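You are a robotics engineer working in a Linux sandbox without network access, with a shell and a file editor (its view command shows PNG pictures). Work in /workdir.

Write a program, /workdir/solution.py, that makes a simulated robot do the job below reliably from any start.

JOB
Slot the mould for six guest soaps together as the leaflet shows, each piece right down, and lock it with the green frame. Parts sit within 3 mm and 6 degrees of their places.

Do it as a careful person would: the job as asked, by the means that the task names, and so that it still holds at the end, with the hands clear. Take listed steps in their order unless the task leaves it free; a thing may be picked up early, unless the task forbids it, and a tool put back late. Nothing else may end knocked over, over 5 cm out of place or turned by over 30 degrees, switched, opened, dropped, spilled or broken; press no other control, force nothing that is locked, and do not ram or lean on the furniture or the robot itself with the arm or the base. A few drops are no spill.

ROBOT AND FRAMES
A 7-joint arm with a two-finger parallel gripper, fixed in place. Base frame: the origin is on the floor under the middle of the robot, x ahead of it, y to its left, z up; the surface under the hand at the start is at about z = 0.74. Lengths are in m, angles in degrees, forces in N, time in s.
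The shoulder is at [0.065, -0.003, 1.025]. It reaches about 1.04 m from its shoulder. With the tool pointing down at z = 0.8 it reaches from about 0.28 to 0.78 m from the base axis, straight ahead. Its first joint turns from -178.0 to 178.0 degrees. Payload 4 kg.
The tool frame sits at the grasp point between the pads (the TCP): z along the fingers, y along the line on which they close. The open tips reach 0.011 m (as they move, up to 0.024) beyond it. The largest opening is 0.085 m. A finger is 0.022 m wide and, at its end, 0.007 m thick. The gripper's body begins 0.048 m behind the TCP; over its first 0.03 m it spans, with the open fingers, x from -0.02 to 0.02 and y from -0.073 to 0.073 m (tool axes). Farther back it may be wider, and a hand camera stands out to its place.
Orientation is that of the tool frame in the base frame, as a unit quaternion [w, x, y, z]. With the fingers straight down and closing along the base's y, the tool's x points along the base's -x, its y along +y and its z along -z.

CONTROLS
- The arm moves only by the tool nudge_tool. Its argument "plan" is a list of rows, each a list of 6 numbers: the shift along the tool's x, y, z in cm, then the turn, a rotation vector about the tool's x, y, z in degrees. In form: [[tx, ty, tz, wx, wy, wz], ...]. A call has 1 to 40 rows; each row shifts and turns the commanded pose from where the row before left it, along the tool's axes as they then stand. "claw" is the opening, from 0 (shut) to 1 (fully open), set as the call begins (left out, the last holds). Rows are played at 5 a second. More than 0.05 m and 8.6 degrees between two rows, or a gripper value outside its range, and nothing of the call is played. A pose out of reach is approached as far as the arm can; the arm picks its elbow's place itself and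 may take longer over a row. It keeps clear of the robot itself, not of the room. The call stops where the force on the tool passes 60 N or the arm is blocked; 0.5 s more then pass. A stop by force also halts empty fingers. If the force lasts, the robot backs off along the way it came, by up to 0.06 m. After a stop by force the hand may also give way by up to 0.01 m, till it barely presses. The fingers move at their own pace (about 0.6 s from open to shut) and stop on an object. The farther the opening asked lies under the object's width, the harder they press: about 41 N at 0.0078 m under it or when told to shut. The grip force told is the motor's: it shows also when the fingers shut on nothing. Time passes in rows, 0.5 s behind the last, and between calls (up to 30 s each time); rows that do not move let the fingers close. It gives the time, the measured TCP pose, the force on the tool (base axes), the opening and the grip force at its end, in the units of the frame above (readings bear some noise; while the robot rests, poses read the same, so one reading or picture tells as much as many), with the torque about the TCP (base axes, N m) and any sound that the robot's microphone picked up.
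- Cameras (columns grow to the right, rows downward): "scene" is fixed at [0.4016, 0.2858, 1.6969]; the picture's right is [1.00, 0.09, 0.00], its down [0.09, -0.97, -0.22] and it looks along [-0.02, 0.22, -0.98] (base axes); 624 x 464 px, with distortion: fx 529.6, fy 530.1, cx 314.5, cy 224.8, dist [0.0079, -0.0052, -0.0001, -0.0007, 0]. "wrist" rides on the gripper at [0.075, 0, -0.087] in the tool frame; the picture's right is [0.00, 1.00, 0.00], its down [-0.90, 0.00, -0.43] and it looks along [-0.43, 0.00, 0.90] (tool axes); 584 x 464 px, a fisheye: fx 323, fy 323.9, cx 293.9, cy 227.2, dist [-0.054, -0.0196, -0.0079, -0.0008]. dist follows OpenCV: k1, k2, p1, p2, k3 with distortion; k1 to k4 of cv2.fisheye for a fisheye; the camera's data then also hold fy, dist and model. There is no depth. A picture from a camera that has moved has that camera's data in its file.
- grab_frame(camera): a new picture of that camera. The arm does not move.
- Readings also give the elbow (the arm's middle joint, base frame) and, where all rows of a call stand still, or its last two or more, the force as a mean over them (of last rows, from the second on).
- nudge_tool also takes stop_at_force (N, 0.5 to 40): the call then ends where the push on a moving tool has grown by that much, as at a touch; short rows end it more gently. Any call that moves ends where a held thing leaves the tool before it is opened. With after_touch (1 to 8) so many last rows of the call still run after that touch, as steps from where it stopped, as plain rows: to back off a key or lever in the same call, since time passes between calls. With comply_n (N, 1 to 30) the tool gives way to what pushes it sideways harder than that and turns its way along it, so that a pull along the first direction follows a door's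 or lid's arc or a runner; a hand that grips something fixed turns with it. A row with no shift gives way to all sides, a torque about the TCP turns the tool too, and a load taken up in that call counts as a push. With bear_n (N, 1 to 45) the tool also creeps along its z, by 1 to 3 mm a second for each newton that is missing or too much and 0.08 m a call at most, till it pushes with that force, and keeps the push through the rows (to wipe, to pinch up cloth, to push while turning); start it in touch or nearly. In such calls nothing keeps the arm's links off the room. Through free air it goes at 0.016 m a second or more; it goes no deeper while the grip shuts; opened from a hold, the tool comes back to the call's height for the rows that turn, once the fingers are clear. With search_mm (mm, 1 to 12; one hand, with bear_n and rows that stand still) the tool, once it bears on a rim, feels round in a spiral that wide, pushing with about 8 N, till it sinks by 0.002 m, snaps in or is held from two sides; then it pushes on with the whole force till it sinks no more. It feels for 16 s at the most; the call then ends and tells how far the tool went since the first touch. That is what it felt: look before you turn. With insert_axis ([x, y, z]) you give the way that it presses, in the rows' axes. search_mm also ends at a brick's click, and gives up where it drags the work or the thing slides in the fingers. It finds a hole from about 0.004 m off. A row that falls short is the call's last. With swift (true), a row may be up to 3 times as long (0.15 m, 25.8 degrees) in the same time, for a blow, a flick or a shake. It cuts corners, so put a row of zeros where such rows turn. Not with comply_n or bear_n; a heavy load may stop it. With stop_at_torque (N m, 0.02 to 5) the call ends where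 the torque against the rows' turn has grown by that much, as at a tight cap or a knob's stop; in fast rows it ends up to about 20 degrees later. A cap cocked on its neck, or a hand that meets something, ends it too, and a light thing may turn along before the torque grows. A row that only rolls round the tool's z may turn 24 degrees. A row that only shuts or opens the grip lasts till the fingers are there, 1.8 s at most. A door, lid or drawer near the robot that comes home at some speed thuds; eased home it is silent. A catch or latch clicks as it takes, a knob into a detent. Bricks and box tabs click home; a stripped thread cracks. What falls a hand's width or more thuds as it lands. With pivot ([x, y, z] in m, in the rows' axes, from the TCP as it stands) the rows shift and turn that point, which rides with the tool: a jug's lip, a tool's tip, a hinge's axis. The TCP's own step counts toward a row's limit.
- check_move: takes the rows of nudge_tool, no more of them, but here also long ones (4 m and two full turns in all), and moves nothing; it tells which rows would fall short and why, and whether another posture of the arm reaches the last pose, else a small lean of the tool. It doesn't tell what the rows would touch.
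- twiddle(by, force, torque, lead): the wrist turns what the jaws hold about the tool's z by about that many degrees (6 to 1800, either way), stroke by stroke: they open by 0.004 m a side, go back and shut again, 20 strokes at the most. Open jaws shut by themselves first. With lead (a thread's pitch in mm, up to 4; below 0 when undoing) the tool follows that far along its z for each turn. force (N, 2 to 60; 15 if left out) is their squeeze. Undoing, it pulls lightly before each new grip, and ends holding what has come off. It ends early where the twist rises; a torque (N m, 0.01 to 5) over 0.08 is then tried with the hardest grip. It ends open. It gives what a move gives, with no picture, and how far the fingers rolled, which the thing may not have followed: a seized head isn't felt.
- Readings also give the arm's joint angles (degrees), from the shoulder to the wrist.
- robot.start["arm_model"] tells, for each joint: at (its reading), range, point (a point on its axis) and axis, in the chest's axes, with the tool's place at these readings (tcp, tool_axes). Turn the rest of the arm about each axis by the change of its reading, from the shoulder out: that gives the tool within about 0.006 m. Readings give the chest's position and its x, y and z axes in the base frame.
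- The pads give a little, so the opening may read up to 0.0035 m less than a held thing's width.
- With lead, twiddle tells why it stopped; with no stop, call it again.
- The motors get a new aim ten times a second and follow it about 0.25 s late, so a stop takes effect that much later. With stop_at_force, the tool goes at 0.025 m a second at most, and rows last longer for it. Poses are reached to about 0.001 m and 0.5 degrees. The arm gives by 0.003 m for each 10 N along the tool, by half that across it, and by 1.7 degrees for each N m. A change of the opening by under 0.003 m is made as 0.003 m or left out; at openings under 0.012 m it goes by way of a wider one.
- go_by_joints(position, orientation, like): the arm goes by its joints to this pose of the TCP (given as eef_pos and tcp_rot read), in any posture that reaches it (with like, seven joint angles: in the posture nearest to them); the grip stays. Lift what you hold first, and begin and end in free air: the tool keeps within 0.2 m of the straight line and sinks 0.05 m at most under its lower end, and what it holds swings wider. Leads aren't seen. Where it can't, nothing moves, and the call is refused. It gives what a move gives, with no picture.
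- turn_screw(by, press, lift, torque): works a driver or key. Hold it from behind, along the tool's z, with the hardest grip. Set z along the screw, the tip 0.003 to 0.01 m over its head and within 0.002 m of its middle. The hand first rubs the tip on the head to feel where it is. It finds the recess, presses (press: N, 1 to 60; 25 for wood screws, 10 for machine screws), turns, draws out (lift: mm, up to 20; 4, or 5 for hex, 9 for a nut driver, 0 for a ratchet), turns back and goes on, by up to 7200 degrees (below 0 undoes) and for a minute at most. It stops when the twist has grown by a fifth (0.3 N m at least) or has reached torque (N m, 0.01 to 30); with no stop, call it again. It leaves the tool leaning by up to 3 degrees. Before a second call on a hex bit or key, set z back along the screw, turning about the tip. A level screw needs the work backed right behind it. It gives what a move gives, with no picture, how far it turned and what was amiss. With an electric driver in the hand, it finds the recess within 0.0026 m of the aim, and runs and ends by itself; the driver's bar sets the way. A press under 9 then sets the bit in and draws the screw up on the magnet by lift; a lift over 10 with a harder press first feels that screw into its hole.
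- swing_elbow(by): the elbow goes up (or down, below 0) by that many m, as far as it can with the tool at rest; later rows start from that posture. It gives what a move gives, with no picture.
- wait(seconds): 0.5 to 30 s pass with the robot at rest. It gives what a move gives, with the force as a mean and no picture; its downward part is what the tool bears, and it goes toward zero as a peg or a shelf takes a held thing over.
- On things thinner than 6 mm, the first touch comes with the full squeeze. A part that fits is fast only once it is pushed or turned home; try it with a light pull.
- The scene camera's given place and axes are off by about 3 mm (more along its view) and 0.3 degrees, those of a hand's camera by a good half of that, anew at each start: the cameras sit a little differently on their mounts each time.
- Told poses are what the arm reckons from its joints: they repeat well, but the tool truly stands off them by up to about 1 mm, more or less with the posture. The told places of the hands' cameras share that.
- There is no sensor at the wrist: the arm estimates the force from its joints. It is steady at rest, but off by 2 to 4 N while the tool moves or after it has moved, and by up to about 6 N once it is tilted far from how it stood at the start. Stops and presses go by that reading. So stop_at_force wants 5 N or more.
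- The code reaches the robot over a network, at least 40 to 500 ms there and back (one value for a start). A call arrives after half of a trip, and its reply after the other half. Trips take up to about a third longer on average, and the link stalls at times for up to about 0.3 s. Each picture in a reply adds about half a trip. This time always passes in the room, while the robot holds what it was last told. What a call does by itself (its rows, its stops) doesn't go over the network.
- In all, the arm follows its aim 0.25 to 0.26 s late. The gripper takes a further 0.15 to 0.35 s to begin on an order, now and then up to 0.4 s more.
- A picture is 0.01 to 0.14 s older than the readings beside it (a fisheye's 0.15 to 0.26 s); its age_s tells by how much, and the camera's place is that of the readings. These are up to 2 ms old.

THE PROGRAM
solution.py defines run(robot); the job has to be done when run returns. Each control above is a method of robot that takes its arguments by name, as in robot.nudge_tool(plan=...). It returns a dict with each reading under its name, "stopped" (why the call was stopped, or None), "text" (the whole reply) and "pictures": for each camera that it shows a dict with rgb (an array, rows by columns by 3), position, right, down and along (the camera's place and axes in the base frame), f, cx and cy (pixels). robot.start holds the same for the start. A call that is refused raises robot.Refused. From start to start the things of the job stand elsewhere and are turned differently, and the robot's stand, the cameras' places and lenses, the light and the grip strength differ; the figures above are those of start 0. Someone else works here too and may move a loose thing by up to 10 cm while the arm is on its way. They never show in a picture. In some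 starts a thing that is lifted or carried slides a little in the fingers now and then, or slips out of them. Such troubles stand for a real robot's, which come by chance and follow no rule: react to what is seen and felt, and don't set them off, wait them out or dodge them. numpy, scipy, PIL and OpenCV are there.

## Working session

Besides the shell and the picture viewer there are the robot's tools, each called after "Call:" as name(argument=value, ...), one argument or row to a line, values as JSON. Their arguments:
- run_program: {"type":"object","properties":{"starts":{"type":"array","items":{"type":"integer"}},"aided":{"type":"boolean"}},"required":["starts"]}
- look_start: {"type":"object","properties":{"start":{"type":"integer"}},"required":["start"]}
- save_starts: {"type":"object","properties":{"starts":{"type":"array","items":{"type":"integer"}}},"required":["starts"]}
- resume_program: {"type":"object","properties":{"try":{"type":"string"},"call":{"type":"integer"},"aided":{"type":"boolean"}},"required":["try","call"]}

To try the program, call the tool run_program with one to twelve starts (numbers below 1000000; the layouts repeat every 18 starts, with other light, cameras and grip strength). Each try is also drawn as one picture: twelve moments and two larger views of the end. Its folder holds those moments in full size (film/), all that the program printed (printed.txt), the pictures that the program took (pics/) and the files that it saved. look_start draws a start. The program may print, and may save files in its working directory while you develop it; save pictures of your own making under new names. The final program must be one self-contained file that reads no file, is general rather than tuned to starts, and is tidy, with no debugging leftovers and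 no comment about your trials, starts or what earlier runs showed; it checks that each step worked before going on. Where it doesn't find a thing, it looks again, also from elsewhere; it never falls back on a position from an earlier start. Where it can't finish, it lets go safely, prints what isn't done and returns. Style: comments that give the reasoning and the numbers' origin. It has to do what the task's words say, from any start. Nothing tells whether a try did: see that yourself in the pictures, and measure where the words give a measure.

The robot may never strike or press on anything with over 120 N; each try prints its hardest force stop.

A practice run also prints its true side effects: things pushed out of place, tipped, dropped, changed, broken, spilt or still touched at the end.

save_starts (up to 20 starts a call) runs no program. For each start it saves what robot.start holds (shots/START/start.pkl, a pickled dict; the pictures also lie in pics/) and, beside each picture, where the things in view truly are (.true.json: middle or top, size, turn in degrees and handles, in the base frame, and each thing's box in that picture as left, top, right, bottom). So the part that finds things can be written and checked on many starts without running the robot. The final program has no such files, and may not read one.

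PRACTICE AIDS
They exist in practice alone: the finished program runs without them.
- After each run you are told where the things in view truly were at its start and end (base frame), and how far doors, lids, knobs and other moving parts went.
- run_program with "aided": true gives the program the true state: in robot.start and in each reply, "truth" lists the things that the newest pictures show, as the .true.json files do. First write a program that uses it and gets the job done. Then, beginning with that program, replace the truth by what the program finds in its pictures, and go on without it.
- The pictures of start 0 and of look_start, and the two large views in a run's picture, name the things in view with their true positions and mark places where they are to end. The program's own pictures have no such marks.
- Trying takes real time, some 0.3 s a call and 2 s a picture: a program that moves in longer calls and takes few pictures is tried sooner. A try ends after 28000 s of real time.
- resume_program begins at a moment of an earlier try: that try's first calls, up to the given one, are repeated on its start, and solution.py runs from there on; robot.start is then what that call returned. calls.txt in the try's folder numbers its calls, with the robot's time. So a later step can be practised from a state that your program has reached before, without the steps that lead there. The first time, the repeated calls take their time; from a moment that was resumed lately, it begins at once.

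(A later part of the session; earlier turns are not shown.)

```bash
cd /workdir; md5sum solution.py /tmp/solution_final1.py; ls dev; cat dev/build.sh; grep -n "os.environ\|WE\b" dev/p*.py; diff <(cat dev_old35/p2*.py) <(cat dev/p2*.py); diff dev_old35/p4*.py dev/p4*.py; diff dev_old35/p6_job.py dev/p6_job.py
```

```text
750a1e56dfe841fd968838954ee6c1bc  solution.py
750a1e56dfe841fd968838954ee6c1bc  /tmp/solution_final1.py
ba.py
base_lib.py
build.sh
dbg.py
exp.py
geo.py
h1.py
h2.py
h3.py
h_common.py
lib.py
lint.py
measure.py
old_p4_job.py
p0_head.py
p1_model.py
p2_vision.py
p3_arm.py
p4_place.py
p5_plan.py
p6_job.py
r.py
s.sh
t1.py
t10.py
t11.py
t12.py
t13.py
t14.py
t15.py
t16.py
t17.py
t18.py
t19.py
t2.py
t20.py
t21.py
t22.py
t23.py
t24.py
t25.py
t26.py
t27.py
t28.py
t29.py
t3.py
t30.py
t31.py
t32.py
t33.py
t34.py
t35.py
t36.py
t37.py
t38.py
t39.py
t4.py
t40.py
t5.py
t6.py
t7.py
t8.py
t9.py
v.py
#!/bin/bash
# build.sh [final | harness-file]
cd /workdir
P="dev/p4_place.py dev/p5_plan.py dev/p6_job.py"
if [ "$1" = final ]; then cat dev/p0_head.py dev/p1_model.py dev/p2_vision.py dev/p3_arm.py $P | grep -v '#DBG' > solution.py
else cat dev/p1_model.py dev/p2_vision.py dev/p3_arm.py dev/dbg.py $P $1 > solution.py; fi
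python3 -m py_compile solution.py && wc -l solution.py
270a271,279
>     def ends(self, view, plate):
>         """The share of the edges across a plate that the picture shows; a few chance hits count for little.
>         They alone tell where it is along its length, but are so short that match hardly heeds them."""
>         hits = [np.zeros(4)]
>         for o in self.outlines(view, self.camera(view), [plate]):
>             offset, sure = view.nearest_edges(o, 2)
>             hits.append(((np.abs(offset) < 1) * sure)[o.ways[:, 1] == 1])
>         return np.concatenate(hits).mean()
> 
125a126,139
>     def align(self, view, piece, places):
>         """Fit a piece that stands in its rack within 1 cm of one of these places; tells how well it matches."""
>         tries = []
>         # The rack's end is easily taken for the piece's own, so the fit begins at several points along it.
>         for place, along in product(places, (0, -4, 4, -8, 8)):
>             piece.local = place @ pose(x=along * MM)
>             self.scene.search(view, piece, spread(2, 3, 0, 0, 0, 1))
>             self.scene.fit([view], {piece: IN_RACK})
>             # Among fits that are about as good, the nearest wins.
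>             merit = self.scene.match(view, [piece]) + 0.5 * self.scene.ends(view, piece)
>             tries.append((merit - 0.01 * abs(gap(place, piece.local)[0]) / MM, piece.local))
>         piece.local = max(tries, key=lambda t: t[0])[1]
>         return self.scene.match(view, [piece])
> 
187,194c201,202
<             place, tries = piece.world(), []
<             piece.parent = None
<             for turn in (0, 180) if piece.shape is SIDE else (0,):
<                 piece.local = place @ pose(yaw=turn)
<                 self.scene.search(view, piece, spread(6, 2, 0, 0, 0, 0.7))
<                 self.scene.fit([view], {piece: IN_RACK})
<                 tries.append((self.scene.match(view, [piece]), piece.local))
<             share, piece.local = max(tries, key=lambda t: t[0])
---
>             place, piece.parent = piece.world(), None
>             share = self.align(view, piece, [place, place @ pose(yaw=180)] if piece.shape is SIDE else [place])
196c204
<             say("   stock", piece.shape.name, [round(t[0], 2) for t in tries], mmdeg(gap(place, piece.local)), vs_truth(self, piece, view))  #DBG
---
>             say("   stock", piece.shape.name, round(share, 2), mmdeg(gap(place, piece.local)), vs_truth(self, piece, view))  #DBG
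47,49c47
<         self.scene.search(view, piece, spread(5, 3, 0, 0, 0, 1))
<         self.scene.fit([view], {piece: IN_RACK})
<         there = self.scene.match(view, [piece]) > 0.4
---
>         there = self.align(view, piece, [before]) > 0.4
```

```bash
cd /workdir; dev/build.sh final; awk 'length>120' solution.py; python3 dev/lint.py solution.py | grep -v shadows; md5sum solution.py; cp solution.py /tmp/solution_final2.py; diff /tmp/solution_final1.py solution.py; cat solution.py
```

```text
2027 solution.py
unused globals {'run', '_'}
unused attrs set()
46c31edd139567f0aaf392cfe3ec18cf  solution.py
528a529,537
>     def ends(self, view, plate):
>         """The share of the edges across a plate that the picture shows; a few chance hits count for little.
>         They alone tell where it is along its length, but are so short that match hardly heeds them."""
>         hits = [np.zeros(4)]
>         for o in self.outlines(view, self.camera(view), [plate]):
>             offset, sure = view.nearest_edges(o, 2)
>             hits.append(((np.abs(offset) < 1) * sure)[o.ways[:, 1] == 1])
>         return np.concatenate(hits).mean()
> 
1056a1066,1079
>     def align(self, view, piece, places):
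>         """Fit a piece that stands in its rack within 1 cm of one of these places; tells how well it matches."""
>         tries = []
>         # The rack's end is easily taken for the piece's own, so the fit begins at several points along it.
>         for place, along in product(places, (0, -4, 4, -8, 8)):
>             piece.local = place @ pose(x=along * MM)
>             self.scene.search(view, piece, spread(2, 3, 0, 0, 0, 1))
>             self.scene.fit([view], {piece: IN_RACK})
>             # Among fits that are about as good, the nearest wins.
>             merit = self.scene.match(view, [piece]) + 0.5 * self.scene.ends(view, piece)
>             tries.append((merit - 0.01 * abs(gap(place, piece.local)[0]) / MM, piece.local))
>         piece.local = max(tries, key=lambda t: t[0])[1]
>         return self.scene.match(view, [piece])
> 
1116,1123c1139,1140
<             place, tries = piece.world(), []
<             piece.parent = None
<             for turn in (0, 180) if piece.shape is SIDE else (0,):
<                 piece.local = place @ pose(yaw=turn)
<                 self.scene.search(view, piece, spread(6, 2, 0, 0, 0, 0.7))
<                 self.scene.fit([view], {piece: IN_RACK})
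<                 tries.append((self.scene.match(view, [piece]), piece.local))
<             share, piece.local = max(tries, key=lambda t: t[0])
---
>             place, piece.parent = piece.world(), None
>             share = self.align(view, piece, [place, place @ pose(yaw=180)] if piece.shape is SIDE else [place])
1610,1612c1627
<         self.scene.search(view, piece, spread(5, 3, 0, 0, 0, 1))
<         self.scene.fit([view], {piece: IN_RACK})
<         there = self.scene.match(view, [piece]) > 0.4
---
>         there = self.align(view, piece, [before]) > 0.4
"""Slot the soap mould together in the leaflet's order and lock it with the green frame.

The order is: the two sides into the base's grooves, the two red ends and the two short dividers into
the sides' grooves, the long divider across the short ones, and the frame down onto the sides' ledges.

Every part is a model made of boxes. Colours tell roughly where a part is; fitting its edges to the hand
camera's pictures then tells it to a few tenths of a millimetre. A held piece is fitted in the same
picture as the mould, so errors of arm and camera cancel and a slide in the fingers shows.

Nothing is taken on trust: each step is checked by a picture, and the next one is chosen from what is
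then known. A piece that has fallen is searched for, stood in its rack again and fitted anew.

Lengths are in m and angles in degrees unless noted. The parts' sizes and hues are measured from
pictures; the hand's and the arm's figures are those of the robot's description.
"""
from collections import namedtuple
from functools import lru_cache
from itertools import chain, islice, product

import cv2
import numpy as np
from scipy.optimize import least_squares
from scipy.spatial import cKDTree
from scipy.spatial.transform import Rotation

MM = 0.001
DEG = np.pi / 180
TABLE_Z = 0.74


# ---------------------------------------------------------------- poses

def pose(x=0.0, y=0.0, z=0.0, yaw=0.0, pitch=0.0, roll=0.0):
    """A 4x4 pose from metres and degrees."""
    angles = np.array([yaw, pitch, roll]) * DEG
    (ca, cb, cc), (sa, sb, sc) = np.cos(angles), np.sin(angles)
    return np.array([[ca * cb, ca * sb * sc - sa * cc, ca * sb * cc + sa * sc, x],
                     [sa * cb, sa * sb * sc + ca * cc, sa * sb * cc - ca * sc, y],
                     [-sb, cb * sc, cb * cc, z],
                     [0, 0, 0, 1]])


def twist(v):
    """A 4x4 pose from a shift and a rotation vector."""
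    T = np.eye(4)
    T[:3, :3] = Rotation.from_rotvec(v[3:]).as_matrix()
    T[:3, 3] = v[:3]
    return T


def gap(A, B):
    """Shift and rotation vector that lead from pose A to pose B, in A's axes."""
    D = inv(A) @ B
    return np.r_[D[:3, 3], Rotation.from_matrix(D[:3, :3]).as_rotvec()]


def inv(T):
    return np.linalg.inv(T)


def apply(T, points):
    return points @ T[:3, :3].T + T[:3, 3]


def heading(T):
    return np.degrees(np.arctan2(T[1, 0], T[0, 0]))


def wrap(degrees):
    return (degrees + 180.0) % 360.0 - 180.0


def raised(T, dz):
    return pose(z=dz) @ T


def level(T, z):
    return pose(T[0, 3], T[1, 3], z, yaw=heading(T))


def apart(a, b):
    """The distance of two points in plan."""
    return np.linalg.norm(a[:2] - b[:2])


def angle(a, b):
    return np.degrees(np.arctan2(np.linalg.norm(np.cross(a, b)), np.dot(a, b)))


def spread(x, y, z, roll, pitch, yaw):
    """Standard deviations of a pose, given in mm and degrees."""
    return np.array([x * MM, y * MM, z * MM, roll * DEG, pitch * DEG, yaw * DEG])


# ---------------------------------------------------------------- the parts

def inside(points, boxes, margin=0.0):
    return ((points[:, None] > boxes[:, 0] - margin) & (points[:, None] < boxes[:, 1] + margin)).all(2).any(1)


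def first_hit(eye, rays, boxes):
    """At what multiple of its length each ray from the eye enters a box; infinite if it misses them all."""
    rays = np.where(np.abs(rays) < 1e-9, 1e-9, rays)[:, None]
    a = (boxes[:, 0] + 0.02 * MM - eye) / rays
    b = (boxes[:, 1] - 0.02 * MM - eye) / rays
    enter, leave = np.minimum(a, b).max(2), np.maximum(a, b).min(2)
    return np.where((enter < leave) & (leave > 0), enter, np.inf).min(1)


class Shape:
    """A union of boxes (x0, x1, y0, y1, z0, z1 in mm), with points strewn along its outer edges.

    The origin lies in the middle of the underside; x runs along the part, z points up.
    """

    def __init__(self, name, hue, boxes):
        self.name, self.hue = name, hue
        self.boxes = np.sort(np.reshape(boxes, (-1, 3, 2)), axis=2).transpose(0, 2, 1) * MM
        self.low, self.high = self.boxes[:, 0].min(0), self.boxes[:, 1].max(0)
        self.hull, self.middle = np.array([[self.low, self.high]]), (self.low + self.high) / 2
        self.corners = np.array([[[box[i, 0], box[j, 1], box[k, 2]] for i, j, k in np.ndindex(2, 2, 2)]
                                 for box in self.boxes])
        points, ways, outs = [], [], []
        for low, high in self.boxes:
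            for along in range(3):
                b, c = np.eye(3)[(along + 1) % 3], np.eye(3)[(along + 2) % 3]
                length = high[along] - low[along]
                # Short edges get closer points: they alone fix a plate along its length.
                count = int(np.clip(length / (1.0 * MM), 2, max(8, length / (3.0 * MM))))
                margin = min(1.0 * MM, 0.35 * length)
                steps = np.linspace(margin, length - margin, count)[:, None] * np.eye(3)[along]
                for corner in (0 * b, b, c, b + c):
                    line = low + corner * (high - low) + steps
                    # Round an outer edge, exactly one of the four quarters is solid.
                    solid = sum(inside(line + (i * b + j * c) * 0.05 * MM, self.boxes).astype(int)
                                for i in (1, -1) for j in (1, -1))
                    points.append(line[solid == 1])
                    ways += [np.eye(3)[along]] * len(points[-1])
                    outs += [2 * corner - b - c] * len(points[-1])
        self.points, self.ways, self.outs = np.vstack(points), np.array(ways), np.array(outs)

    def lowest(self, place):
        return apply(place, self.corners)[..., 2].min()

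    def holds(self, points, margin=0.0):
        """Which points lie within the shape, or within margin of it."""
        found = inside(points, self.hull, margin)
        found[found] = inside(points[found], self.boxes, margin)
        return found

    def hit(self, place, eye, rays):
        """At what multiple of its length each ray of the room meets the shape standing at this place."""
        eye, rays = apply(inv(place), eye), rays @ place[:3, :3]
        found = first_hit(eye, rays, self.hull)
        found[found < np.inf] = first_hit(eye, rays[found < np.inf], self.boxes)
        return found


def clash(a, place_a, b, place_b, margin):
    """Whether two shapes come within margin of each other: then an edge of one passes through the other."""
    between = inv(place_b) @ place_a
    corners = apply(between, a.corners)
    if not ((corners.max(1) > b.low - margin) & (corners.min(1) < b.high + margin)).all(1).any():
        return False
    return b.holds(apply(between, a.points), margin).any() or a.holds(apply(inv(between), b.points), margin).any()


def both(make):
    return make(1) + make(-1)


def rails(half_length, channels):
    return [(-half_length, half_length, y + s * half, y + s * (half + 5), 6, 18)
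            for y, half in channels for s in (1, -1)]


# Hues are log(red / green) and log(blue / green), which shade and exposure hardly change.
BLUE, BROWN, TAN = (-0.20, 0.13), (0.37, -0.32), (0.26, -0.49)
RED, WHITE, GREEN = (0.72, -0.27), (0.03, -0.07), (-0.46, -0.32)

BASE = Shape("base", BROWN, [(-109.8, 109.8, -67.8, 67.8, 0, 8), (-100.8, 100.8, -41.8, 41.8, 8, 16)]
             + both(lambda s: [(-109.8, 109.8, s * 51.1, s * 67.8, 8, 16),
                               (s * 100.8, s * 109.8, -51.1, 51.1, 8, 16)]))
SIDE = Shape("side", TAN, [(-99.8, 99.8, -3.85, 0.85, 0, 55), (-99.8, 99.8, -8.9, -3.85, 39, 45),
                           (-26.3, 26.3, 0.85, 3.85, 0, 55)]
             + both(lambda s: [(s * 31.7, s * 84.3, 0.85, 3.85, 0, 55),
                               (s * 93.7, s * 99.8, 0.85, 3.85, 0, 55)]))
END = Shape("end", RED, [(-44.7, 44.7, -3.8, 3.8, 0, 47)])
SHORT = Shape("short divider", WHITE, [(-44.7, 44.7, -1.95, 1.95, 0, 23)]
              + both(lambda s: [(s * 2.7, s * 44.7, -1.95, 1.95, 23, 47)]))
LONG = Shape("long divider", WHITE, [(-84.2, 84.2, -1.95, 1.95, 24.5, 47), (-26.2, 26.2, -1.95, 1.95, 0, 24.5)]
             + both(lambda s: [(s * 31.7, s * 84.2, -1.95, 1.95, 0, 24.5)]))
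FRAME = Shape("frame", GREEN, both(lambda s: [(-110.7, 110.7, s * 51.5, s * 60.8, 0, 12),
                                              (s * 101.1, s * 110.7, -51.5, 51.5, 0, 12),
                                              (s * 101.1, s * 110.7, -16, 16, 12, 34)]))
LONG_RACK = Shape("rack of the long parts", TAN, [(-80, 80, -60, 60, 0, 6)]
                  + rails(80, [(-44, 5), (0, 5), (44, 3)]))
SHORT_RACK = Shape("rack of the short parts", TAN, [(-105, 105, -36, 36, 0, 6)]
                   + rails(105, [(-23, 5), (23, 3)]))


def claw(opening):
    return float(np.clip(opening / 0.085, 0, 1))


def finger_reach(opening):
    """How far the tips stand beyond the TCP: 24 mm shut, 11 mm open, on the links' arc."""
    return 0.024 - 0.013 * claw(opening) ** 2


@lru_cache(maxsize=None)
def gripper(opening):
    """The hand at an opening in whole mm, in the tool frame: body, wrist, camera, and the fingers, whose
    links stand farther out step by step, as the hand camera shows them."""
    y, tip = opening / 2, finger_reach(opening * MM) / MM
    knuckle = 58 + 0.36 * y
    steps = [(11, y + 7, 0), (14, y + 17, 20), (20, y + 29, 44), (14, (y + 29 + knuckle) / 2, 60), (20, knuckle, 74)]
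    fingers = both(lambda s: [(-x, x, s * y, s * out, -85, tip - back) for x, out, back in steps])
    return Shape("hand", None, [(-20, 20, -45, 45, -65, -48), (-45, 45, -47, 47, -300, -65),
                                (45, 100, -25, 25, -120, -70)] + fingers)


@lru_cache(maxsize=None)
def jaws(opening):
    """The room between the pads, at an opening in whole mm."""
    return Shape("jaws", None, [(-11, 11, -opening / 2, opening / 2, -10, finger_reach(opening * MM) / MM)])


@lru_cache(maxsize=None)
def blinkers(opening):
    """Generous boxes round what the hand hides from its camera, at an opening in whole mm."""
    y, tip = opening / 2, finger_reach(opening * MM) / MM + 1.5
    return Shape("hand", None, [(-22, 22, -45, 45, -140, -56), (-38, 38, -45, 45, -140, -67)] + both(lambda s: [
        (-13, 13, s * (y + 0.5), s * (y + 16), tip - 40, tip),
        (-20, 20, s * (y + 3), s * (y + 19), -90, tip - 48),
        (-20, 20, s * (y + 6), s * 75, -90, tip - 53)]))


class Body:
    """A thing with a pose, relative to its parent: another body, HAND, or None for the room."""

    def __init__(self, shape, local, parent=None):
        self.shape, self.local, self.parent = shape, local, parent

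    def world(self, tool=None):
        if self.parent is None:
            return self.local
        if self.parent is HAND:
            return tool @ self.local
        return self.parent.world(tool) @ self.local

    def chain(self):
        return [self] + (self.parent.chain() if isinstance(self.parent, Body) else [])

    def held(self):
        return self.chain()[-1].parent is HAND


HAND = "hand"


# ---------------------------------------------------------------- seeing

# The hand camera's told place in the tool frame; its view leans 25.5 degrees towards the fingers.
CAMERA = pose(0.075, 0, -0.087, pitch=-25.5) @ pose(yaw=90)


def camera_pose(picture):
    T = pose(*picture["position"])
    T[:3, :3] = Rotation.from_matrix(np.c_[picture["right"], picture["down"], picture["along"]]).as_matrix()
    return T


def hues(rgb):
    logs = np.log(rgb + 0.02)
    return logs[..., [0, 2]] - logs[..., 1:2]


class View:
    """One picture with its camera."""

    def __init__(self, picture, told, opening):
        self.lens, self.told, self.opening = picture, told, opening
        self.rgb = np.asarray(picture["rgb"], np.float32) / 255
        self.on_hand = picture.get("model") == "fisheye"
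        self.tool = told @ inv(CAMERA) if self.on_hand else None
        # Blur mixes light, not grey levels: only with the gamma undone does an edge stay in its place.
        self.light = cv2.GaussianBlur(self.rgb ** 2.2, (0, 0), 0.6)
        # The table top, by far the largest blue thing, tells the camera's colour cast and exposure.
        colours = self.rgb[::3, ::3][self.rgb[::3, ::3, 2] > 0.3]
        every = hues(colours)
        blueness = every[:, 1] - every[:, 0]
        table = (blueness > 0.6 * np.percentile(blueness, 90)) & (every[:, 1] > 0)
        self.cast = np.median(every[table], axis=0) - BLUE if table.sum() > 500 else np.zeros(2)
        self.exposure = np.median(colours[table, 1]) if table.sum() > 500 else 0.55
< truncated lines 343-1784 >
...--------------------------------------------------------- putting things right

    def stand_up(self, side):
        """Set a tipped side upright by shutting the fingers on it where it should stand."""
        report(side, "has tipped and is set upright")
        hold = self.easiest_hold(side)
        self.arm.travel(raised(self.base.local @ self.seats[side] @ hold, 0.04), claw=0.5)
        if self.spot(self.arm.look(), side) and self.tipped(side):
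            if self.arm.move(self.base.local @ self.seats[side] @ hold, step=0.005, stop_at_force=10):
                self.arm.grip(0)
                side.local = self.seats[side]
            self.let_go()
            self.settle(self.arm.look(), self.base)

    def take_out(self):
        """Undo the latest step, which stands in the way of an earlier one."""
        piece = max(self.seats, key=lambda p: ORDER.index(p.shape))
        report(piece, "is in the way and is taken out again")
        if self.pick(piece, self.easiest_hold(piece)):
            self.arm.move(raised(self.arm.aim, 0.03), step=0.008)
            self.put_back()

    def rescue(self, piece, avoid=()):
        """Take a stray one step back towards its home; tells whether there was a way to."""
        grasp, place = self.way_back(piece, list(avoid), self.misses)
        if grasp is None:
            return False
        if self.arm.reach_round(piece.local @ grasp.entry @ pose(z=-0.035), claw=claw(grasp.opening)):
            view = self.arm.look()
            self.scene.fit([view], {piece: spread(0.7, 0.7, 0.7, 0.3, 0.3, 0.3)}, radii=(4, 3, 2, 1.5))
            self.arm.move(piece.local @ grasp.entry @ pose(z=-0.027))
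            self.arm.trim()
            self.arm.move(piece.local @ grasp.entry, step=0.003, stop_at_force=8)
            if within(piece.local @ grasp.entry, self.arm.tool, spread(5, 5, 5, 5, 5, 5)):
                shut = piece.local @ grasp.shut
                self.arm.move(shut, step=0.003, stop_at_force=8)
                self.arm.grip(0)
                self.take(piece, inv(grasp.squared), grasp.width)
                lifted = self.arm.move(raised(shut, 0.04), step=0.005, stop_at_force=20)
                # A side is 5 mm thinner below its ledge, and the pads give by up to 3.5 mm.
                if lifted and -9 * MM < self.arm.opening - grasp.width < 3 * MM:
                    self.set_down(place, grasp.opening)
                    self.misses = 0
                    return True
                self.arm.move(shut, step=0.005, stop_at_force=8)
                self.unhand()
            self.let_go(grasp.opening)
        if piece not in self.missing:
            self.lose(piece)
        self.misses += 1
        return True

    def slide(self, piece):
        """Press on a stray that is hemmed in and slide it out; tells whether there was a way to."""
        press, shift = self.way_out(piece)
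        if press is None:
            return False
        if self.arm.reach_round(raised(press, 0.03), claw=0):
            self.arm.move(raised(press, -MM), step=0.003, stop_at_force=6)
            if self.arm.tool[2, 3] < press[2, 3] + 6 * MM:
                # The force reading errs by up to 4 N in motion, so 8 N are sure to keep the tips down.
                self.arm.move(shift @ self.arm.aim, step=0.004, bear_n=8)
                piece.local, self.arm.aim = shift @ piece.local, self.arm.tool
            self.arm.move(raised(self.arm.aim, 0.04), step=0.01)
            self.arm.trim()
        self.lose(piece)
        self.misses = 0
        return True

    def clear_up(self):
        """Get at a stray, the uppermost first; if need be, by moving the frame or undoing a step."""
        strays = sorted(self.strays, key=lambda p: -apply(p.local, p.shape.middle)[2])
        ways = (self.rescue, self.slide) if self.misses < 3 else (self.slide, self.rescue)
        for way, stray in product(ways, strays):
            spot = stray.local[:3, 3]
            if way(stray):
                # It may have borne or hidden its neighbours.
                for other in [p for p in self.strays if apart(p.local[:3, 3], spot) < 0.15]:
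                    self.lose(other)
                return
        stray = strays[0]
        to_frame, to_base = (self.room(stray.shape, stray.local, [b]) for b in (self.frame, self.base))
        loose = self.frame not in strays and self.frame not in self.seats
        if loose and 0 < to_frame < 0.08 and self.rescue(self.frame, avoid=[Body(FRAME, self.frame.local)]):
            return
        if to_base > 0.03 or not self.seats or self.frame in strays:
            raise Unfinished(f"a {stray.shape.name} lies where the hand cannot take it")
        self.take_out()
        self.lose(stray)

    def bring_near(self):
        """Draw the mould in by a side till every seat is within reach; the frame may have to make way first."""
        way = self.nearer_way()
        if min(self.room(BASE, place, [self.frame]) for place in way) < 4 * MM:
            if self.rescue(self.frame, avoid=[Body(BASE, place) for place in way]):
                return
        side = min(self.sides(), key=lambda p: apart(p.world()[:3, 3], self.arm.shoulder))
        if self.close_on(side, self.easiest_hold(side)):
            start = self.arm.tool
            self.arm.move(pose(*(way[1] - self.base.local)[:2, 3]) @ self.arm.aim, step=0.005, stop_at_force=20)
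            self.base.local = pose(*(self.arm.tool - start)[:2, 3]) @ self.base.local
            self.let_go()
            if not self.settle(self.arm.look(), self.base, turn=5):
                self.find(self.base)

    # ------------------------------------------------------------ fitting

    def drift(self, piece, seat):
        """How far the parts that receive the piece stand off their places: x and y at its two ends."""
        fit = FITS[piece.shape]
        if fit.guide is None:
            return np.zeros((2, 2))
        guides = [p for p in self.seats if p.shape is fit.guide]
        drifts = []
        for mark in apply(seat, fit.marks):
            guide = min(guides, key=lambda p: apart(self.seats[p][:3, 3], mark))
            drifts.append(apply(inv(seat) @ guide.local @ inv(self.seats[guide]), mark)[:2])
        drifts = np.reshape(drifts - fit.marks[:, :2], (2, -1, 2)).mean(1)
        drifts[:, 1] += (drifts[:, 1] - drifts[:, 1].mean()) * (fit.half / fit.marks[0, 0] - 1)
        return drifts

    def insert(self, piece, seat):
        """Lower the held piece into its seat; tells whether it got there.

        Nothing is chamfered and the play is under a millimetre, about the arm's own step. So the piece
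        goes in one end first, that end shifted clear of its wall; then it is shifted back to bring the
        other end clear, and levelled. Each of these steps is a light touch that a picture checks. If the
        piece was caught on a rim, it is lifted out and tried again a little to one side.
        """
        fit = FITS[piece.shape]
        # The end that the camera sees best goes first.
        lead_end = pose(yaw=0 if (inv(self.in_hand) @ CAMERA)[0, 3] > 0 else 180)
        seat = seat @ lead_end
        tips = np.array([[fit.half, 0, 0], [-fit.half, 0, 0]])

        def tool_at(heights, offset=(0, 0, 0), by=slice(None)):
            offset = np.r_[rest[by].mean(), self.drift(piece, seat)[:, 1]] + offset
            return self.base.local @ seat @ hovering(fit.half, offset, heights) @ lead_end @ inv(self.in_hand)

        def ends_seen(clear=False):
            view = self.arm.look()
            self.watch_held(view, spread(3, 0, 12, 0, 3, 0) if clear else None)
            if not self.settle(view, self.base, reach=4, turn=1.5, least=0.5 if clear else 0.2):
                raise Moved
            ends = apply(inv(self.base.local @ seat) @ piece.world(view.tool) @ lead_end, tips) - tips
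            ends[:, :2] -= self.drift(piece, seat)
            return ends

        rim = fit.rims[0]
        low, high = rim - DIP, rim + CLEAR
        # Each stage: the lengthwise shift, the ends that come down on a rim, their heights before and after.
        stages = [(-fit.lead, [0], (high, high + DIP + CLEAR), (low, high)), (fit.lead, [1], (low, high), (low, low))]
        stages += [(0, [0, 1], (r + CLEAR,) * 2, (r - DIP,) * 2) for r in fit.rims[1:]]
        rest = self.drift(piece, seat)[:, 0]
        # The first look is from above the mould's 63 mm, in case someone has moved it.
        self.arm.travel(tool_at((max(rim + 0.025, 0.07 - seat[2, 3]),) * 2), pivot=self.in_hand)
        ends_seen(clear=True)
        fails, sense = [0] * len(stages), [1] * len(stages)
        n, aside = 0, np.zeros(2)
        while n < len(stages):
            if max(fails) == len(DITHER) or any(map(self.tipped, self.sides())):
                return False
            shift, entering, before, after = stages[n]
            along, across = np.multiply(DITHER[fails[n]], MM)
            # The second end is tried round the line on which the first went in.
            aside = aside * (n == 1) + across * sense[n] * np.array([n != 1, 1])
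            offset = np.r_[shift + along * (np.sign(shift) or 1), aside]
            upthrust = self.arm.upthrust
            self.arm.move(tool_at(before, offset, entering), step=0.004, stop_at_force=12)
            if n == 0:
                self.arm.trim()
                ends_seen()
                rest, upthrust = self.drift(piece, seat)[:, 0], self.arm.upthrust
            free = self.arm.move(tool_at(after, offset, entering), step=0.002, stop_at_force=8)
            ends = ends_seen()
            # At rest, the force reading wanders by about 2 N from one small move to the next.
            entered = free and self.arm.upthrust < upthrust + 2.8 and (ends[:, 2] < np.add(after, 0.45 * DIP)).all()
            if entered and n == 1 and fit.guide is SIDE and piece is not self.frame:
                # An end that missed its groove is not caught: it pushes the light side out by the 2.15 mm
                # that it should reach into the groove, and would tip it further down.
                self.arm.move(tool_at((rim - 0.012,) * 2), step=0.003, stop_at_force=8)
                ends_seen()
                entered = ((self.drift(piece, seat)[:, 0] - rest) * [1, -1]).max() < 1.2 * MM
            if entered:
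                n += 1
                continue
            if fails[n] == 0:
                sense[n] = -np.sign(ends[entering, 1].mean())
            fails[n], n = fails[n] + 1, 0
            self.arm.move(raised(self.arm.aim, tool_at((rim + 0.02,) * 2)[2, 3] - self.arm.aim[2, 3]), step=0.005)
            ends_seen(clear=True)
        self.arm.move(tool_at((min(after[0], fit.release + 5 * MM),) * 2), step=0.004, stop_at_force=12)
        self.arm.move(tool_at((fit.release,) * 2), step=0.002, stop_at_force=12)
        # Well under the last rim nothing is left to catch it; the check after letting go tells the rest.
        return (ends_seen()[:, 2] < min(0.4 * fit.rims[-1], 0.01)).all()

    def place(self, piece, seat):
        """Try a few times to get the held piece into its seat; tells whether it is there."""
        for _ in range(3):
            if any(map(self.tipped, self.sides())):
                break
            try:
                if self.insert(piece, seat):
                    return True
            except Moved:
                report(self.base, "is not where it was last seen")
                self.find(self.base)
                if self.seat_strain(piece.shape, self.base.local @ seat, inv(self.in_hand)) > 8:
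                    break
        return False

    def fit_next(self, shape):
        piece, hold, seat = self.plan(shape)
        if not self.pick(piece, hold):
            return
        if not self.place(piece, seat):
            report(piece, "did not go in and is put back")
            return self.put_back()
        piece.local, piece.parent = level(inv(self.base.local) @ piece.world(self.arm.tool), seat[2, 3]), self.base
        self.seats[piece], self.held = seat, None
        self.let_go()
        # A second picture, from 6 cm aside, tells the piece's height.
        above, here = self.arm.look(), self.arm.aim
        inward = np.sign((inv(here) @ self.base.local)[1, 3] or 1)
        self.arm.travel(raised(here, TABLE_Z + 0.15 - here[2, 3]) @ pose(y=0.06 * inward))
        self.audit([above, self.arm.look()], fresh=piece)

    # ------------------------------------------------------------ the whole

    def step(self):
        """Do the most urgent thing: first whatever has gone wrong, then the leaflet's next step."""
        due = next(shape for shape in ORDER if self.free_seats(shape))
        if self.missing and self.locate():
            if self.seats and not self.missing:
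                self.audit(self.look_round(self.base.local))
        elif self.strays:
            self.clear_up()
        elif self.missing:
            raise Unfinished(f"the {self.missing[0].shape.name} has gone astray and was not found")
        elif any(ORDER.index(piece.shape) > ORDER.index(due) for piece in self.seats):
            self.take_out()
        elif any(map(self.tipped, self.sides())):
            self.stand_up(next(filter(self.tipped, self.sides())))
        elif self.seats and self.out_of_reach(self.base.local) > 4:
            self.bring_near()
        else:
            self.fit_next(due)

    def prepare(self):
        self.arm.straighten()
        self.arm.grip(OPEN)
        self.calibrate()
        self.find(self.frame)
        for rack in self.racks:
            self.take_stock(rack)

    def assemble(self):
        # Eight steps do it if nothing goes wrong, and a fallen piece takes about six more.
        for _ in range(80):
            if len(self.seats) == len(self.pieces):
                return
            try:
                self.step()
            except Dropped:
                report(self.held, "has slipped out of the fingers")
                self.unhand()
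        raise Unfinished("too many tries have failed")

    def withdraw(self):
        """Set down gently whatever is still held, and take the hand clear."""
        if self.held is not None:
            self.arm.holding = False
            home = raised(self.homes[self.held] @ inv(self.in_hand), 0.04)
            if self.arm.manages(home):
                self.arm.reach_round(home)
            height = self.held.shape.lowest(self.held.world(self.arm.tool)) - TABLE_Z
            self.arm.move(raised(self.arm.aim, -height), step=0.003, stop_at_force=6)
            self.let_go(max(OPEN, self.arm.opening + 0.01))
        self.arm.move(self.arm.aloft(self.arm.aim))


def run(robot):
    job = Job(robot)
    try:
        job.prepare()
        job.assemble()
        print("The mould is together and locked.")
    except (Unfinished, robot.Refused) as reason:
        left = ", ".join(piece.shape.name for piece in job.pieces if piece not in job.seats)
        print(f"Not done: {reason}. Not in the mould: {left}.")
    job.withdraw()
```

Call:
run_program(
  starts=[1037,1009,1010,1011],
)

```text
start 1037: the program ran to its end; ended at 410 s after 319 calls; force stops 0; side effects: none; picture: runs/036_start1037/film.png
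truly, at the start (base frame, m): mould base middle [0.586, 0.417, 0.748], turned -50.0 degrees; mould side middle [0.324, 0.51, 0.773], turned -135.0 degrees; mould side middle [0.355, 0.479, 0.773], turned -135.0 degrees; mould end middle [0.591, 0.157, 0.769], turned -45.0 degrees; mould end middle [0.677, 0.243, 0.769], turned -45.0 degrees; short divider middle [0.624, 0.124, 0.769], turned -45.0 degrees; short divider middle [0.71, 0.211, 0.769], turned -45.0 degrees; long divider middle [0.388, 0.446, 0.77], turned 45.0 degrees; clamping frame middle [0.476, 0.272, 0.757], turned 123.0 degrees; new wick middle [0.12, 0.601, 0.756], turned -45.0 degrees; scrap tray middle [0.269, 0.665, 0.751], turned -45.0 degrees
truly, at the end (base frame, m): mould base middle [0.581, 0.413, 0.748], turned -50.0 degrees; mould side middle [0.618, 0.445, 0.775], turned 130.0 degrees; mould side middle [0.542, 0.382, 0.775], turned -50.0 degrees; mould end middle [0.524, 0.482, 0.779], turned -51.0 degrees; mould end middle [0.638, 0.345, 0.779], turned -50.0 degrees; short divider middle [0.562, 0.436, 0.779], turned -51.0 degrees; short divider middle [0.599, 0.391, 0.779], turned -51.0 degrees; long divider middle [0.581, 0.413, 0.779], turned -51.0 degrees; clamping frame middle [0.581, 0.413, 0.81], turned 130.0 degrees; leaflet middle [0.786, 0.532, 0.873], turned -37.0 degrees
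The mould is together and locked.

start 1009: the program ran to its end; ended at 786 s after 460 calls; force stops 0; side effects: none; picture: runs/036_start1009/film.png
truly, at the start (base frame, m): mould base middle [0.56, 0.492, 0.748], turned -39.0 degrees; mould side middle [0.289, 0.616, 0.773], turned -135.0 degrees; mould side middle [0.32, 0.585, 0.773], turned -135.0 degrees; mould end middle [0.556, 0.263, 0.769], turned -45.0 degrees; mould end middle [0.642, 0.35, 0.769], turned -45.0 degrees; short divider middle [0.588, 0.231, 0.769], turned -45.0 degrees; short divider middle [0.674, 0.317, 0.769], turned -45.0 degrees; long divider middle [0.353, 0.552, 0.77], turned 45.0 degrees; clamping frame middle [0.395, 0.375, 0.757], turned -55.0 degrees; new wick middle [0.085, 0.707, 0.756], turned -45.0 degrees; scrap tray middle [0.233, 0.771, 0.751], turned -45.0 degrees
truly, at the end (base frame, m): mould base middle [0.535, 0.466, 0.748], turned -40.0 degrees; mould side middle [0.566, 0.504, 0.775], turned 140.0 degrees; mould side middle [0.504, 0.428, 0.775], turned -40.0 degrees; mould end middle [0.467, 0.523, 0.779], turned -40.0 degrees; mould end middle [0.604, 0.409, 0.779], turned -40.0 degrees; short divider middle [0.513, 0.485, 0.779], turned -40.0 degrees; short divider middle [0.558, 0.448, 0.779], turned -40.0 degrees; long divider middle [0.536, 0.466, 0.779], turned -39.0 degrees; clamping frame middle [0.535, 0.466, 0.81], turned -39.0 degrees; leaflet middle [0.686, 0.66, 0.873], turned -49.0 degrees
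The side has slid by 5 mm in the fingers.
The short divider has slid by 14 mm in the fingers.
The frame has slid by 4 mm in the fingers.
The mould is together and locked.

start 1010: the program ran to its end; ended at 530 s after 356 calls; force stops 0; side effects: none; picture: runs/036_start1010/film.png
truly, at the start (base frame, m): mould base middle [0.395, 0.421, 0.748], turned -57.0 degrees; mould side middle [0.147, 0.546, 0.773], turned -135.0 degrees; mould side middle [0.179, 0.514, 0.773], turned -135.0 degrees; mould end middle [0.414, 0.192, 0.769], turned -45.0 degrees; mould end middle [0.501, 0.279, 0.769], turned -45.0 degrees; short divider middle [0.447, 0.16, 0.769], turned -45.0 degrees; short divider middle [0.533, 0.246, 0.769], turned -45.0 degrees; long divider middle [0.211, 0.482, 0.77], turned 45.0 degrees; clamping frame middle [0.265, 0.27, 0.757], turned -38.0 degrees
truly, at the end (base frame, m): mould base middle [0.397, 0.422, 0.748], turned -57.0 degrees; mould side middle [0.356, 0.395, 0.775], turned -57.0 degrees; mould side middle [0.439, 0.448, 0.775], turned 123.0 degrees; mould end middle [0.35, 0.497, 0.779], turned -57.0 degrees; mould end middle [0.447, 0.346, 0.779], turned -57.0 degrees; short divider middle [0.382, 0.446, 0.779], turned -57.0 degrees; short divider middle [0.414, 0.397, 0.779], turned -57.0 degrees; long divider middle [0.398, 0.422, 0.78], turned -57.0 degrees; clamping frame middle [0.398, 0.422, 0.81], turned -57.0 degrees; leaflet middle [0.637, 0.516, 0.873], turned -49.0 degrees; scrap tray middle [0.092, 0.7, 0.751], turned -45.0 degrees
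The short divider has slid by 6 mm in the fingers.
The short divider has slid by 4 mm in the fingers.
The long divider has slid by 10 mm in the fingers.
The mould is together and locked.

start 1011: the program ran to its end; ended at 560 s after 322 calls; force stops 0; side effects: none; picture: runs/036_start1011/film.png
truly, at the start (base frame, m): mould base middle [0.59, 0.399, 0.748], turned 161.0 degrees; mould side middle [0.324, 0.51, 0.773], turned -135.0 degrees; mould side middle [0.355, 0.479, 0.773], turned -135.0 degrees; mould end middle [0.591, 0.157, 0.769], turned -45.0 degrees; mould end middle [0.677, 0.244, 0.769], turned -45.0 degrees; short divider middle [0.624, 0.125, 0.769], turned -45.0 degrees; short divider middle [0.71, 0.211, 0.769], turned -45.0 degrees; long divider middle [0.388, 0.446, 0.77], turned 45.0 degrees; clamping frame middle [0.439, 0.274, 0.757], turned -47.0 degrees
truly, at the end (base frame, m): mould base middle [0.59, 0.399, 0.748], turned 161.0 degrees; short divider middle [0.624, 0.125, 0.769], turned -45.0 degrees; short divider middle [0.71, 0.211, 0.769], turned -45.0 degrees; long divider middle [0.388, 0.446, 0.77], turned 45.0 degrees; clamping frame middle [0.439, 0.274, 0.757], turned -47.0 degrees; new wick middle [0.12, 0.601, 0.756], turned -45.0 degrees; scrap tray middle [0.268, 0.665, 0.751], turned -45.0 degrees; lamp shade middle [-0.043, 0.834, 0.88], turned -45.0 degrees; lamp chimney middle [-0.043, 0.834, 0.872], turned -45.0 degrees; lamp burner middle [-0.043, 0.834, 0.81], turned -45.0 degrees; paraffin lamp foot middle [-0.043, 0.834, 0.786], turned -45.0 degrees
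The side has slid by 5 mm in the fingers.
The end has slid by 3 mm in the fingers.
The short divider is not where it was last seen.
Not done: the short divider has gone astray and was not found. Not in the mould: long divider, short divider, short divider, frame.
```

View /workdir/runs/036_start1011/film.png

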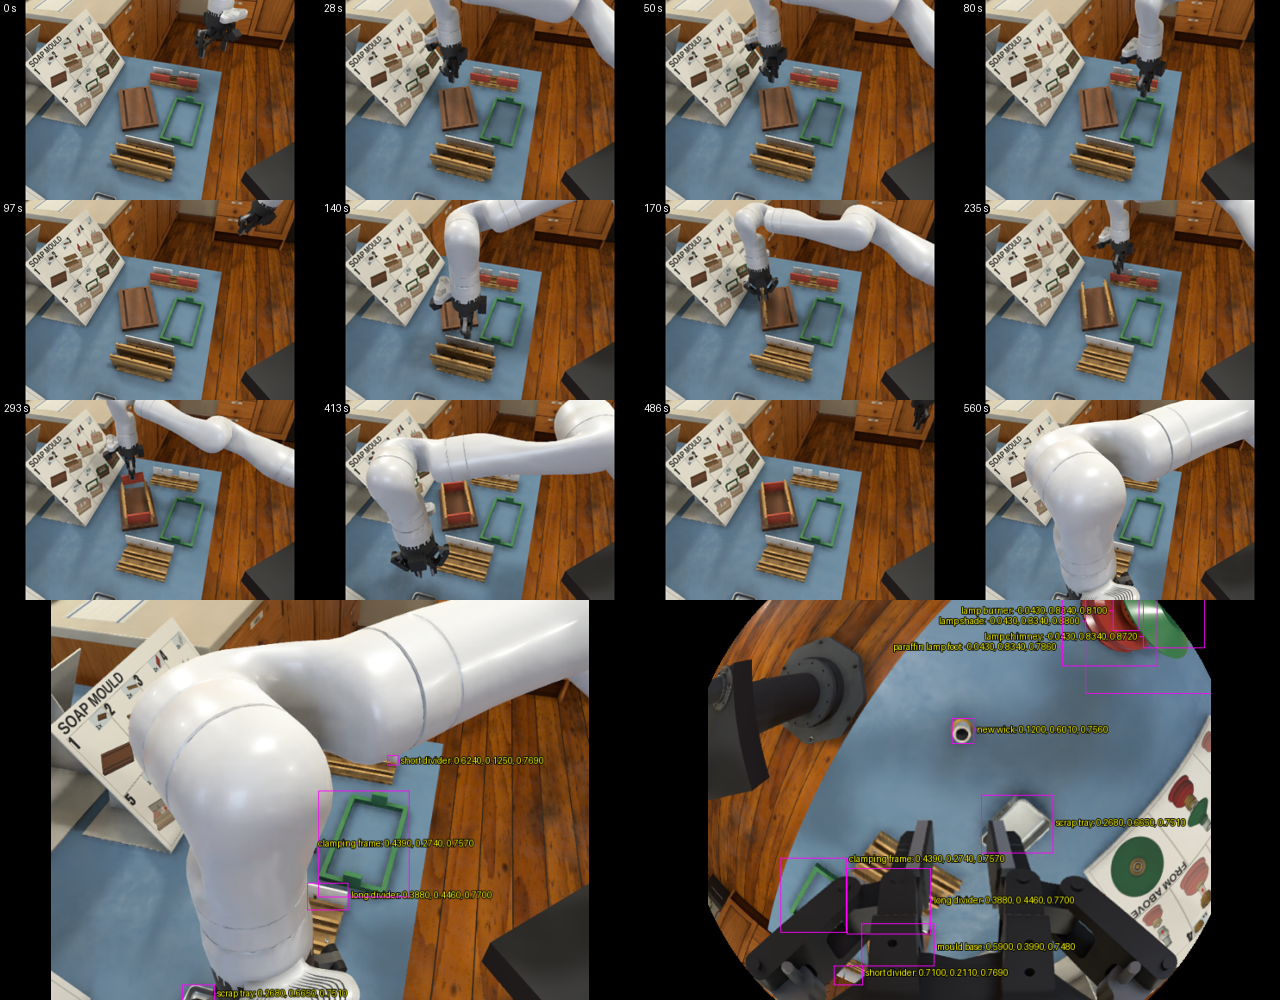

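```bash
cd /workdir/runs/036_start1011; cat printed.txt; ls; ls pics | wc -l; ls film; cut -c1-200 calls.txt | tail -170
```

```text
The side has slid by 5 mm in the fingers.
The end has slid by 3 mm in the fingers.
The short divider is not where it was last seen.
Not done: the short divider has gone astray and was not found. Not in the mould: long divider, short divider, short divider, frame.
calls.txt
film
film.png
pics
printed.txt
solution.py
204
00_0s.png
01_28s.png
02_50s.png
03_80s.png
04_97s.png
05_140s.png
06_170s.png
07_235s.png
08_293s.png
09_413s.png
10_486s.png
11_560s.png
153 224.3 s nudge_tool
154 225.7 s nudge_tool
155 226.8 s wait
156 226.9 s grab_frame
157 228.7 s nudge_tool
158 229.8 s wait
159 229.9 s grab_frame
160 235.3 s nudge_tool
161 236.4 s wait
162 236.5 s grab_frame
163 237.6 s nudge_tool
164 239.8 s nudge_tool
165 241.0 s nudge_tool
166 242.6 s nudge_tool
167 245.8 s nudge_tool
168 246.9 s wait
169 247.0 s grab_frame
170 249.0 s nudge_tool
171 250.1 s wait
172 250.2 s grab_frame
173 252.3 s nudge_tool
174 253.3 s wait
175 253.4 s grab_frame
176 254.7 s nudge_tool
177 256.0 s nudge_tool
178 257.1 s wait
179 257.2 s grab_frame
180 258.9 s nudge_tool
181 259.9 s wait
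182 260.0 s grab_frame
183 262.4 s nudge_tool
184 263.8 s nudge_tool
185 264.9 s wait
186 265.0 s grab_frame
187 266.5 s nudge_tool
188 268.3 s nudge_tool
189 269.4 s wait
190 269.5 s grab_frame
191 271.3 s nudge_tool
192 272.4 s wait
193 272.5 s grab_frame
194 276.2 s nudge_tool
195 277.2 s wait
196 277.3 s grab_frame
197 278.5 s nudge_tool
198 280.7 s nudge_tool
199 281.9 s nudge_tool
200 283.4 s nudge_tool
201 286.5 s nudge_tool
202 287.6 s wait
203 287.6 s grab_frame
204 289.7 s nudge_tool
205 290.8 s wait
206 290.9 s grab_frame
207 293.2 s nudge_tool
208 294.3 s wait
209 294.4 s grab_frame
210 295.8 s nudge_tool
211 297.3 s nudge_tool
212 298.4 s wait
213 298.5 s grab_frame
214 300.2 s nudge_tool
215 301.2 s wait
216 301.3 s grab_frame
217 303.8 s nudge_tool
218 305.2 s nudge_tool
219 306.3 s wait
220 306.3 s grab_frame
221 307.9 s nudge_tool
222 309.2 s nudge_tool
223 310.3 s wait
224 310.4 s grab_frame
225 312.1 s nudge_tool
226 313.1 s wait
227 313.2 s grab_frame
228 316.4 s nudge_tool
229 317.6 s wait
230 317.6 s grab_frame
231 322.7 s nudge_tool
232 323.8 s wait
233 323.8 s grab_frame
234 327.9 s nudge_tool
235 329.0 s wait
236 329.1 s grab_frame
237 333.1 s nudge_tool
238 334.2 s wait
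239 334.3 s grab_frame
240 344.9 s nudge_tool
241 346.0 s wait
242 346.1 s grab_frame
243 350.1 s nudge_tool
244 351.2 s wait
245 351.3 s grab_frame
246 355.3 s nudge_tool
247 356.4 s wait
248 356.5 s grab_frame
249 367.6 s nudge_tool
250 368.7 s wait
251 368.8 s grab_frame
252 372.8 s nudge_tool
253 373.9 s wait
254 374.0 s grab_frame
255 378.0 s nudge_tool
256 379.1 s wait
257 379.2 s grab_frame
258 390.4 s nudge_tool
259 391.5 s wait
260 391.6 s grab_frame
261 395.6 s nudge_tool
262 396.7 s wait
263 396.8 s grab_frame
264 400.9 s nudge_tool
265 402.0 s wait
266 402.1 s grab_frame
267 412.9 s nudge_tool
268 413.9 s wait
269 414.0 s grab_frame
270 418.1 s nudge_tool
271 419.2 s wait
272 419.3 s grab_frame
273 423.6 s nudge_tool
274 424.6 s wait
275 424.7 s grab_frame
276 435.9 s nudge_tool
277 437.2 s wait
278 437.3 s grab_frame
279 441.3 s nudge_tool
280 442.4 s wait
281 442.5 s grab_frame
282 446.6 s nudge_tool
283 447.6 s wait
284 447.7 s grab_frame
285 460.8 s nudge_tool
286 461.9 s wait
287 461.9 s grab_frame
288 466.0 s nudge_tool
289 467.1 s wait
290 467.1 s grab_frame
291 471.2 s nudge_tool
292 472.3 s wait
293 472.4 s grab_frame
294 485.9 s nudge_tool
295 486.7 s nudge_tool
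296 487.8 s wait
297 487.9 s grab_frame
298 491.9 s nudge_tool
299 493.0 s wait
300 493.1 s grab_frame
301 497.1 s nudge_tool
302 498.2 s wait
303 498.3 s grab_frame
304 513.1 s nudge_tool
305 514.2 s wait
306 514.3 s grab_frame
307 518.3 s nudge_tool
308 519.4 s wait
309 519.5 s grab_frame
310 523.5 s nudge_tool
311 524.6 s wait
312 524.7 s grab_frame
313 541.6 s nudge_tool
314 542.7 s wait
315 542.7 s grab_frame
316 546.8 s nudge_tool
317 547.9 s wait
318 548.1 s grab_frame
319 552.1 s nudge_tool
320 553.2 s wait
321 553.3 s grab_frame
322 560.2 s nudge_tool
```

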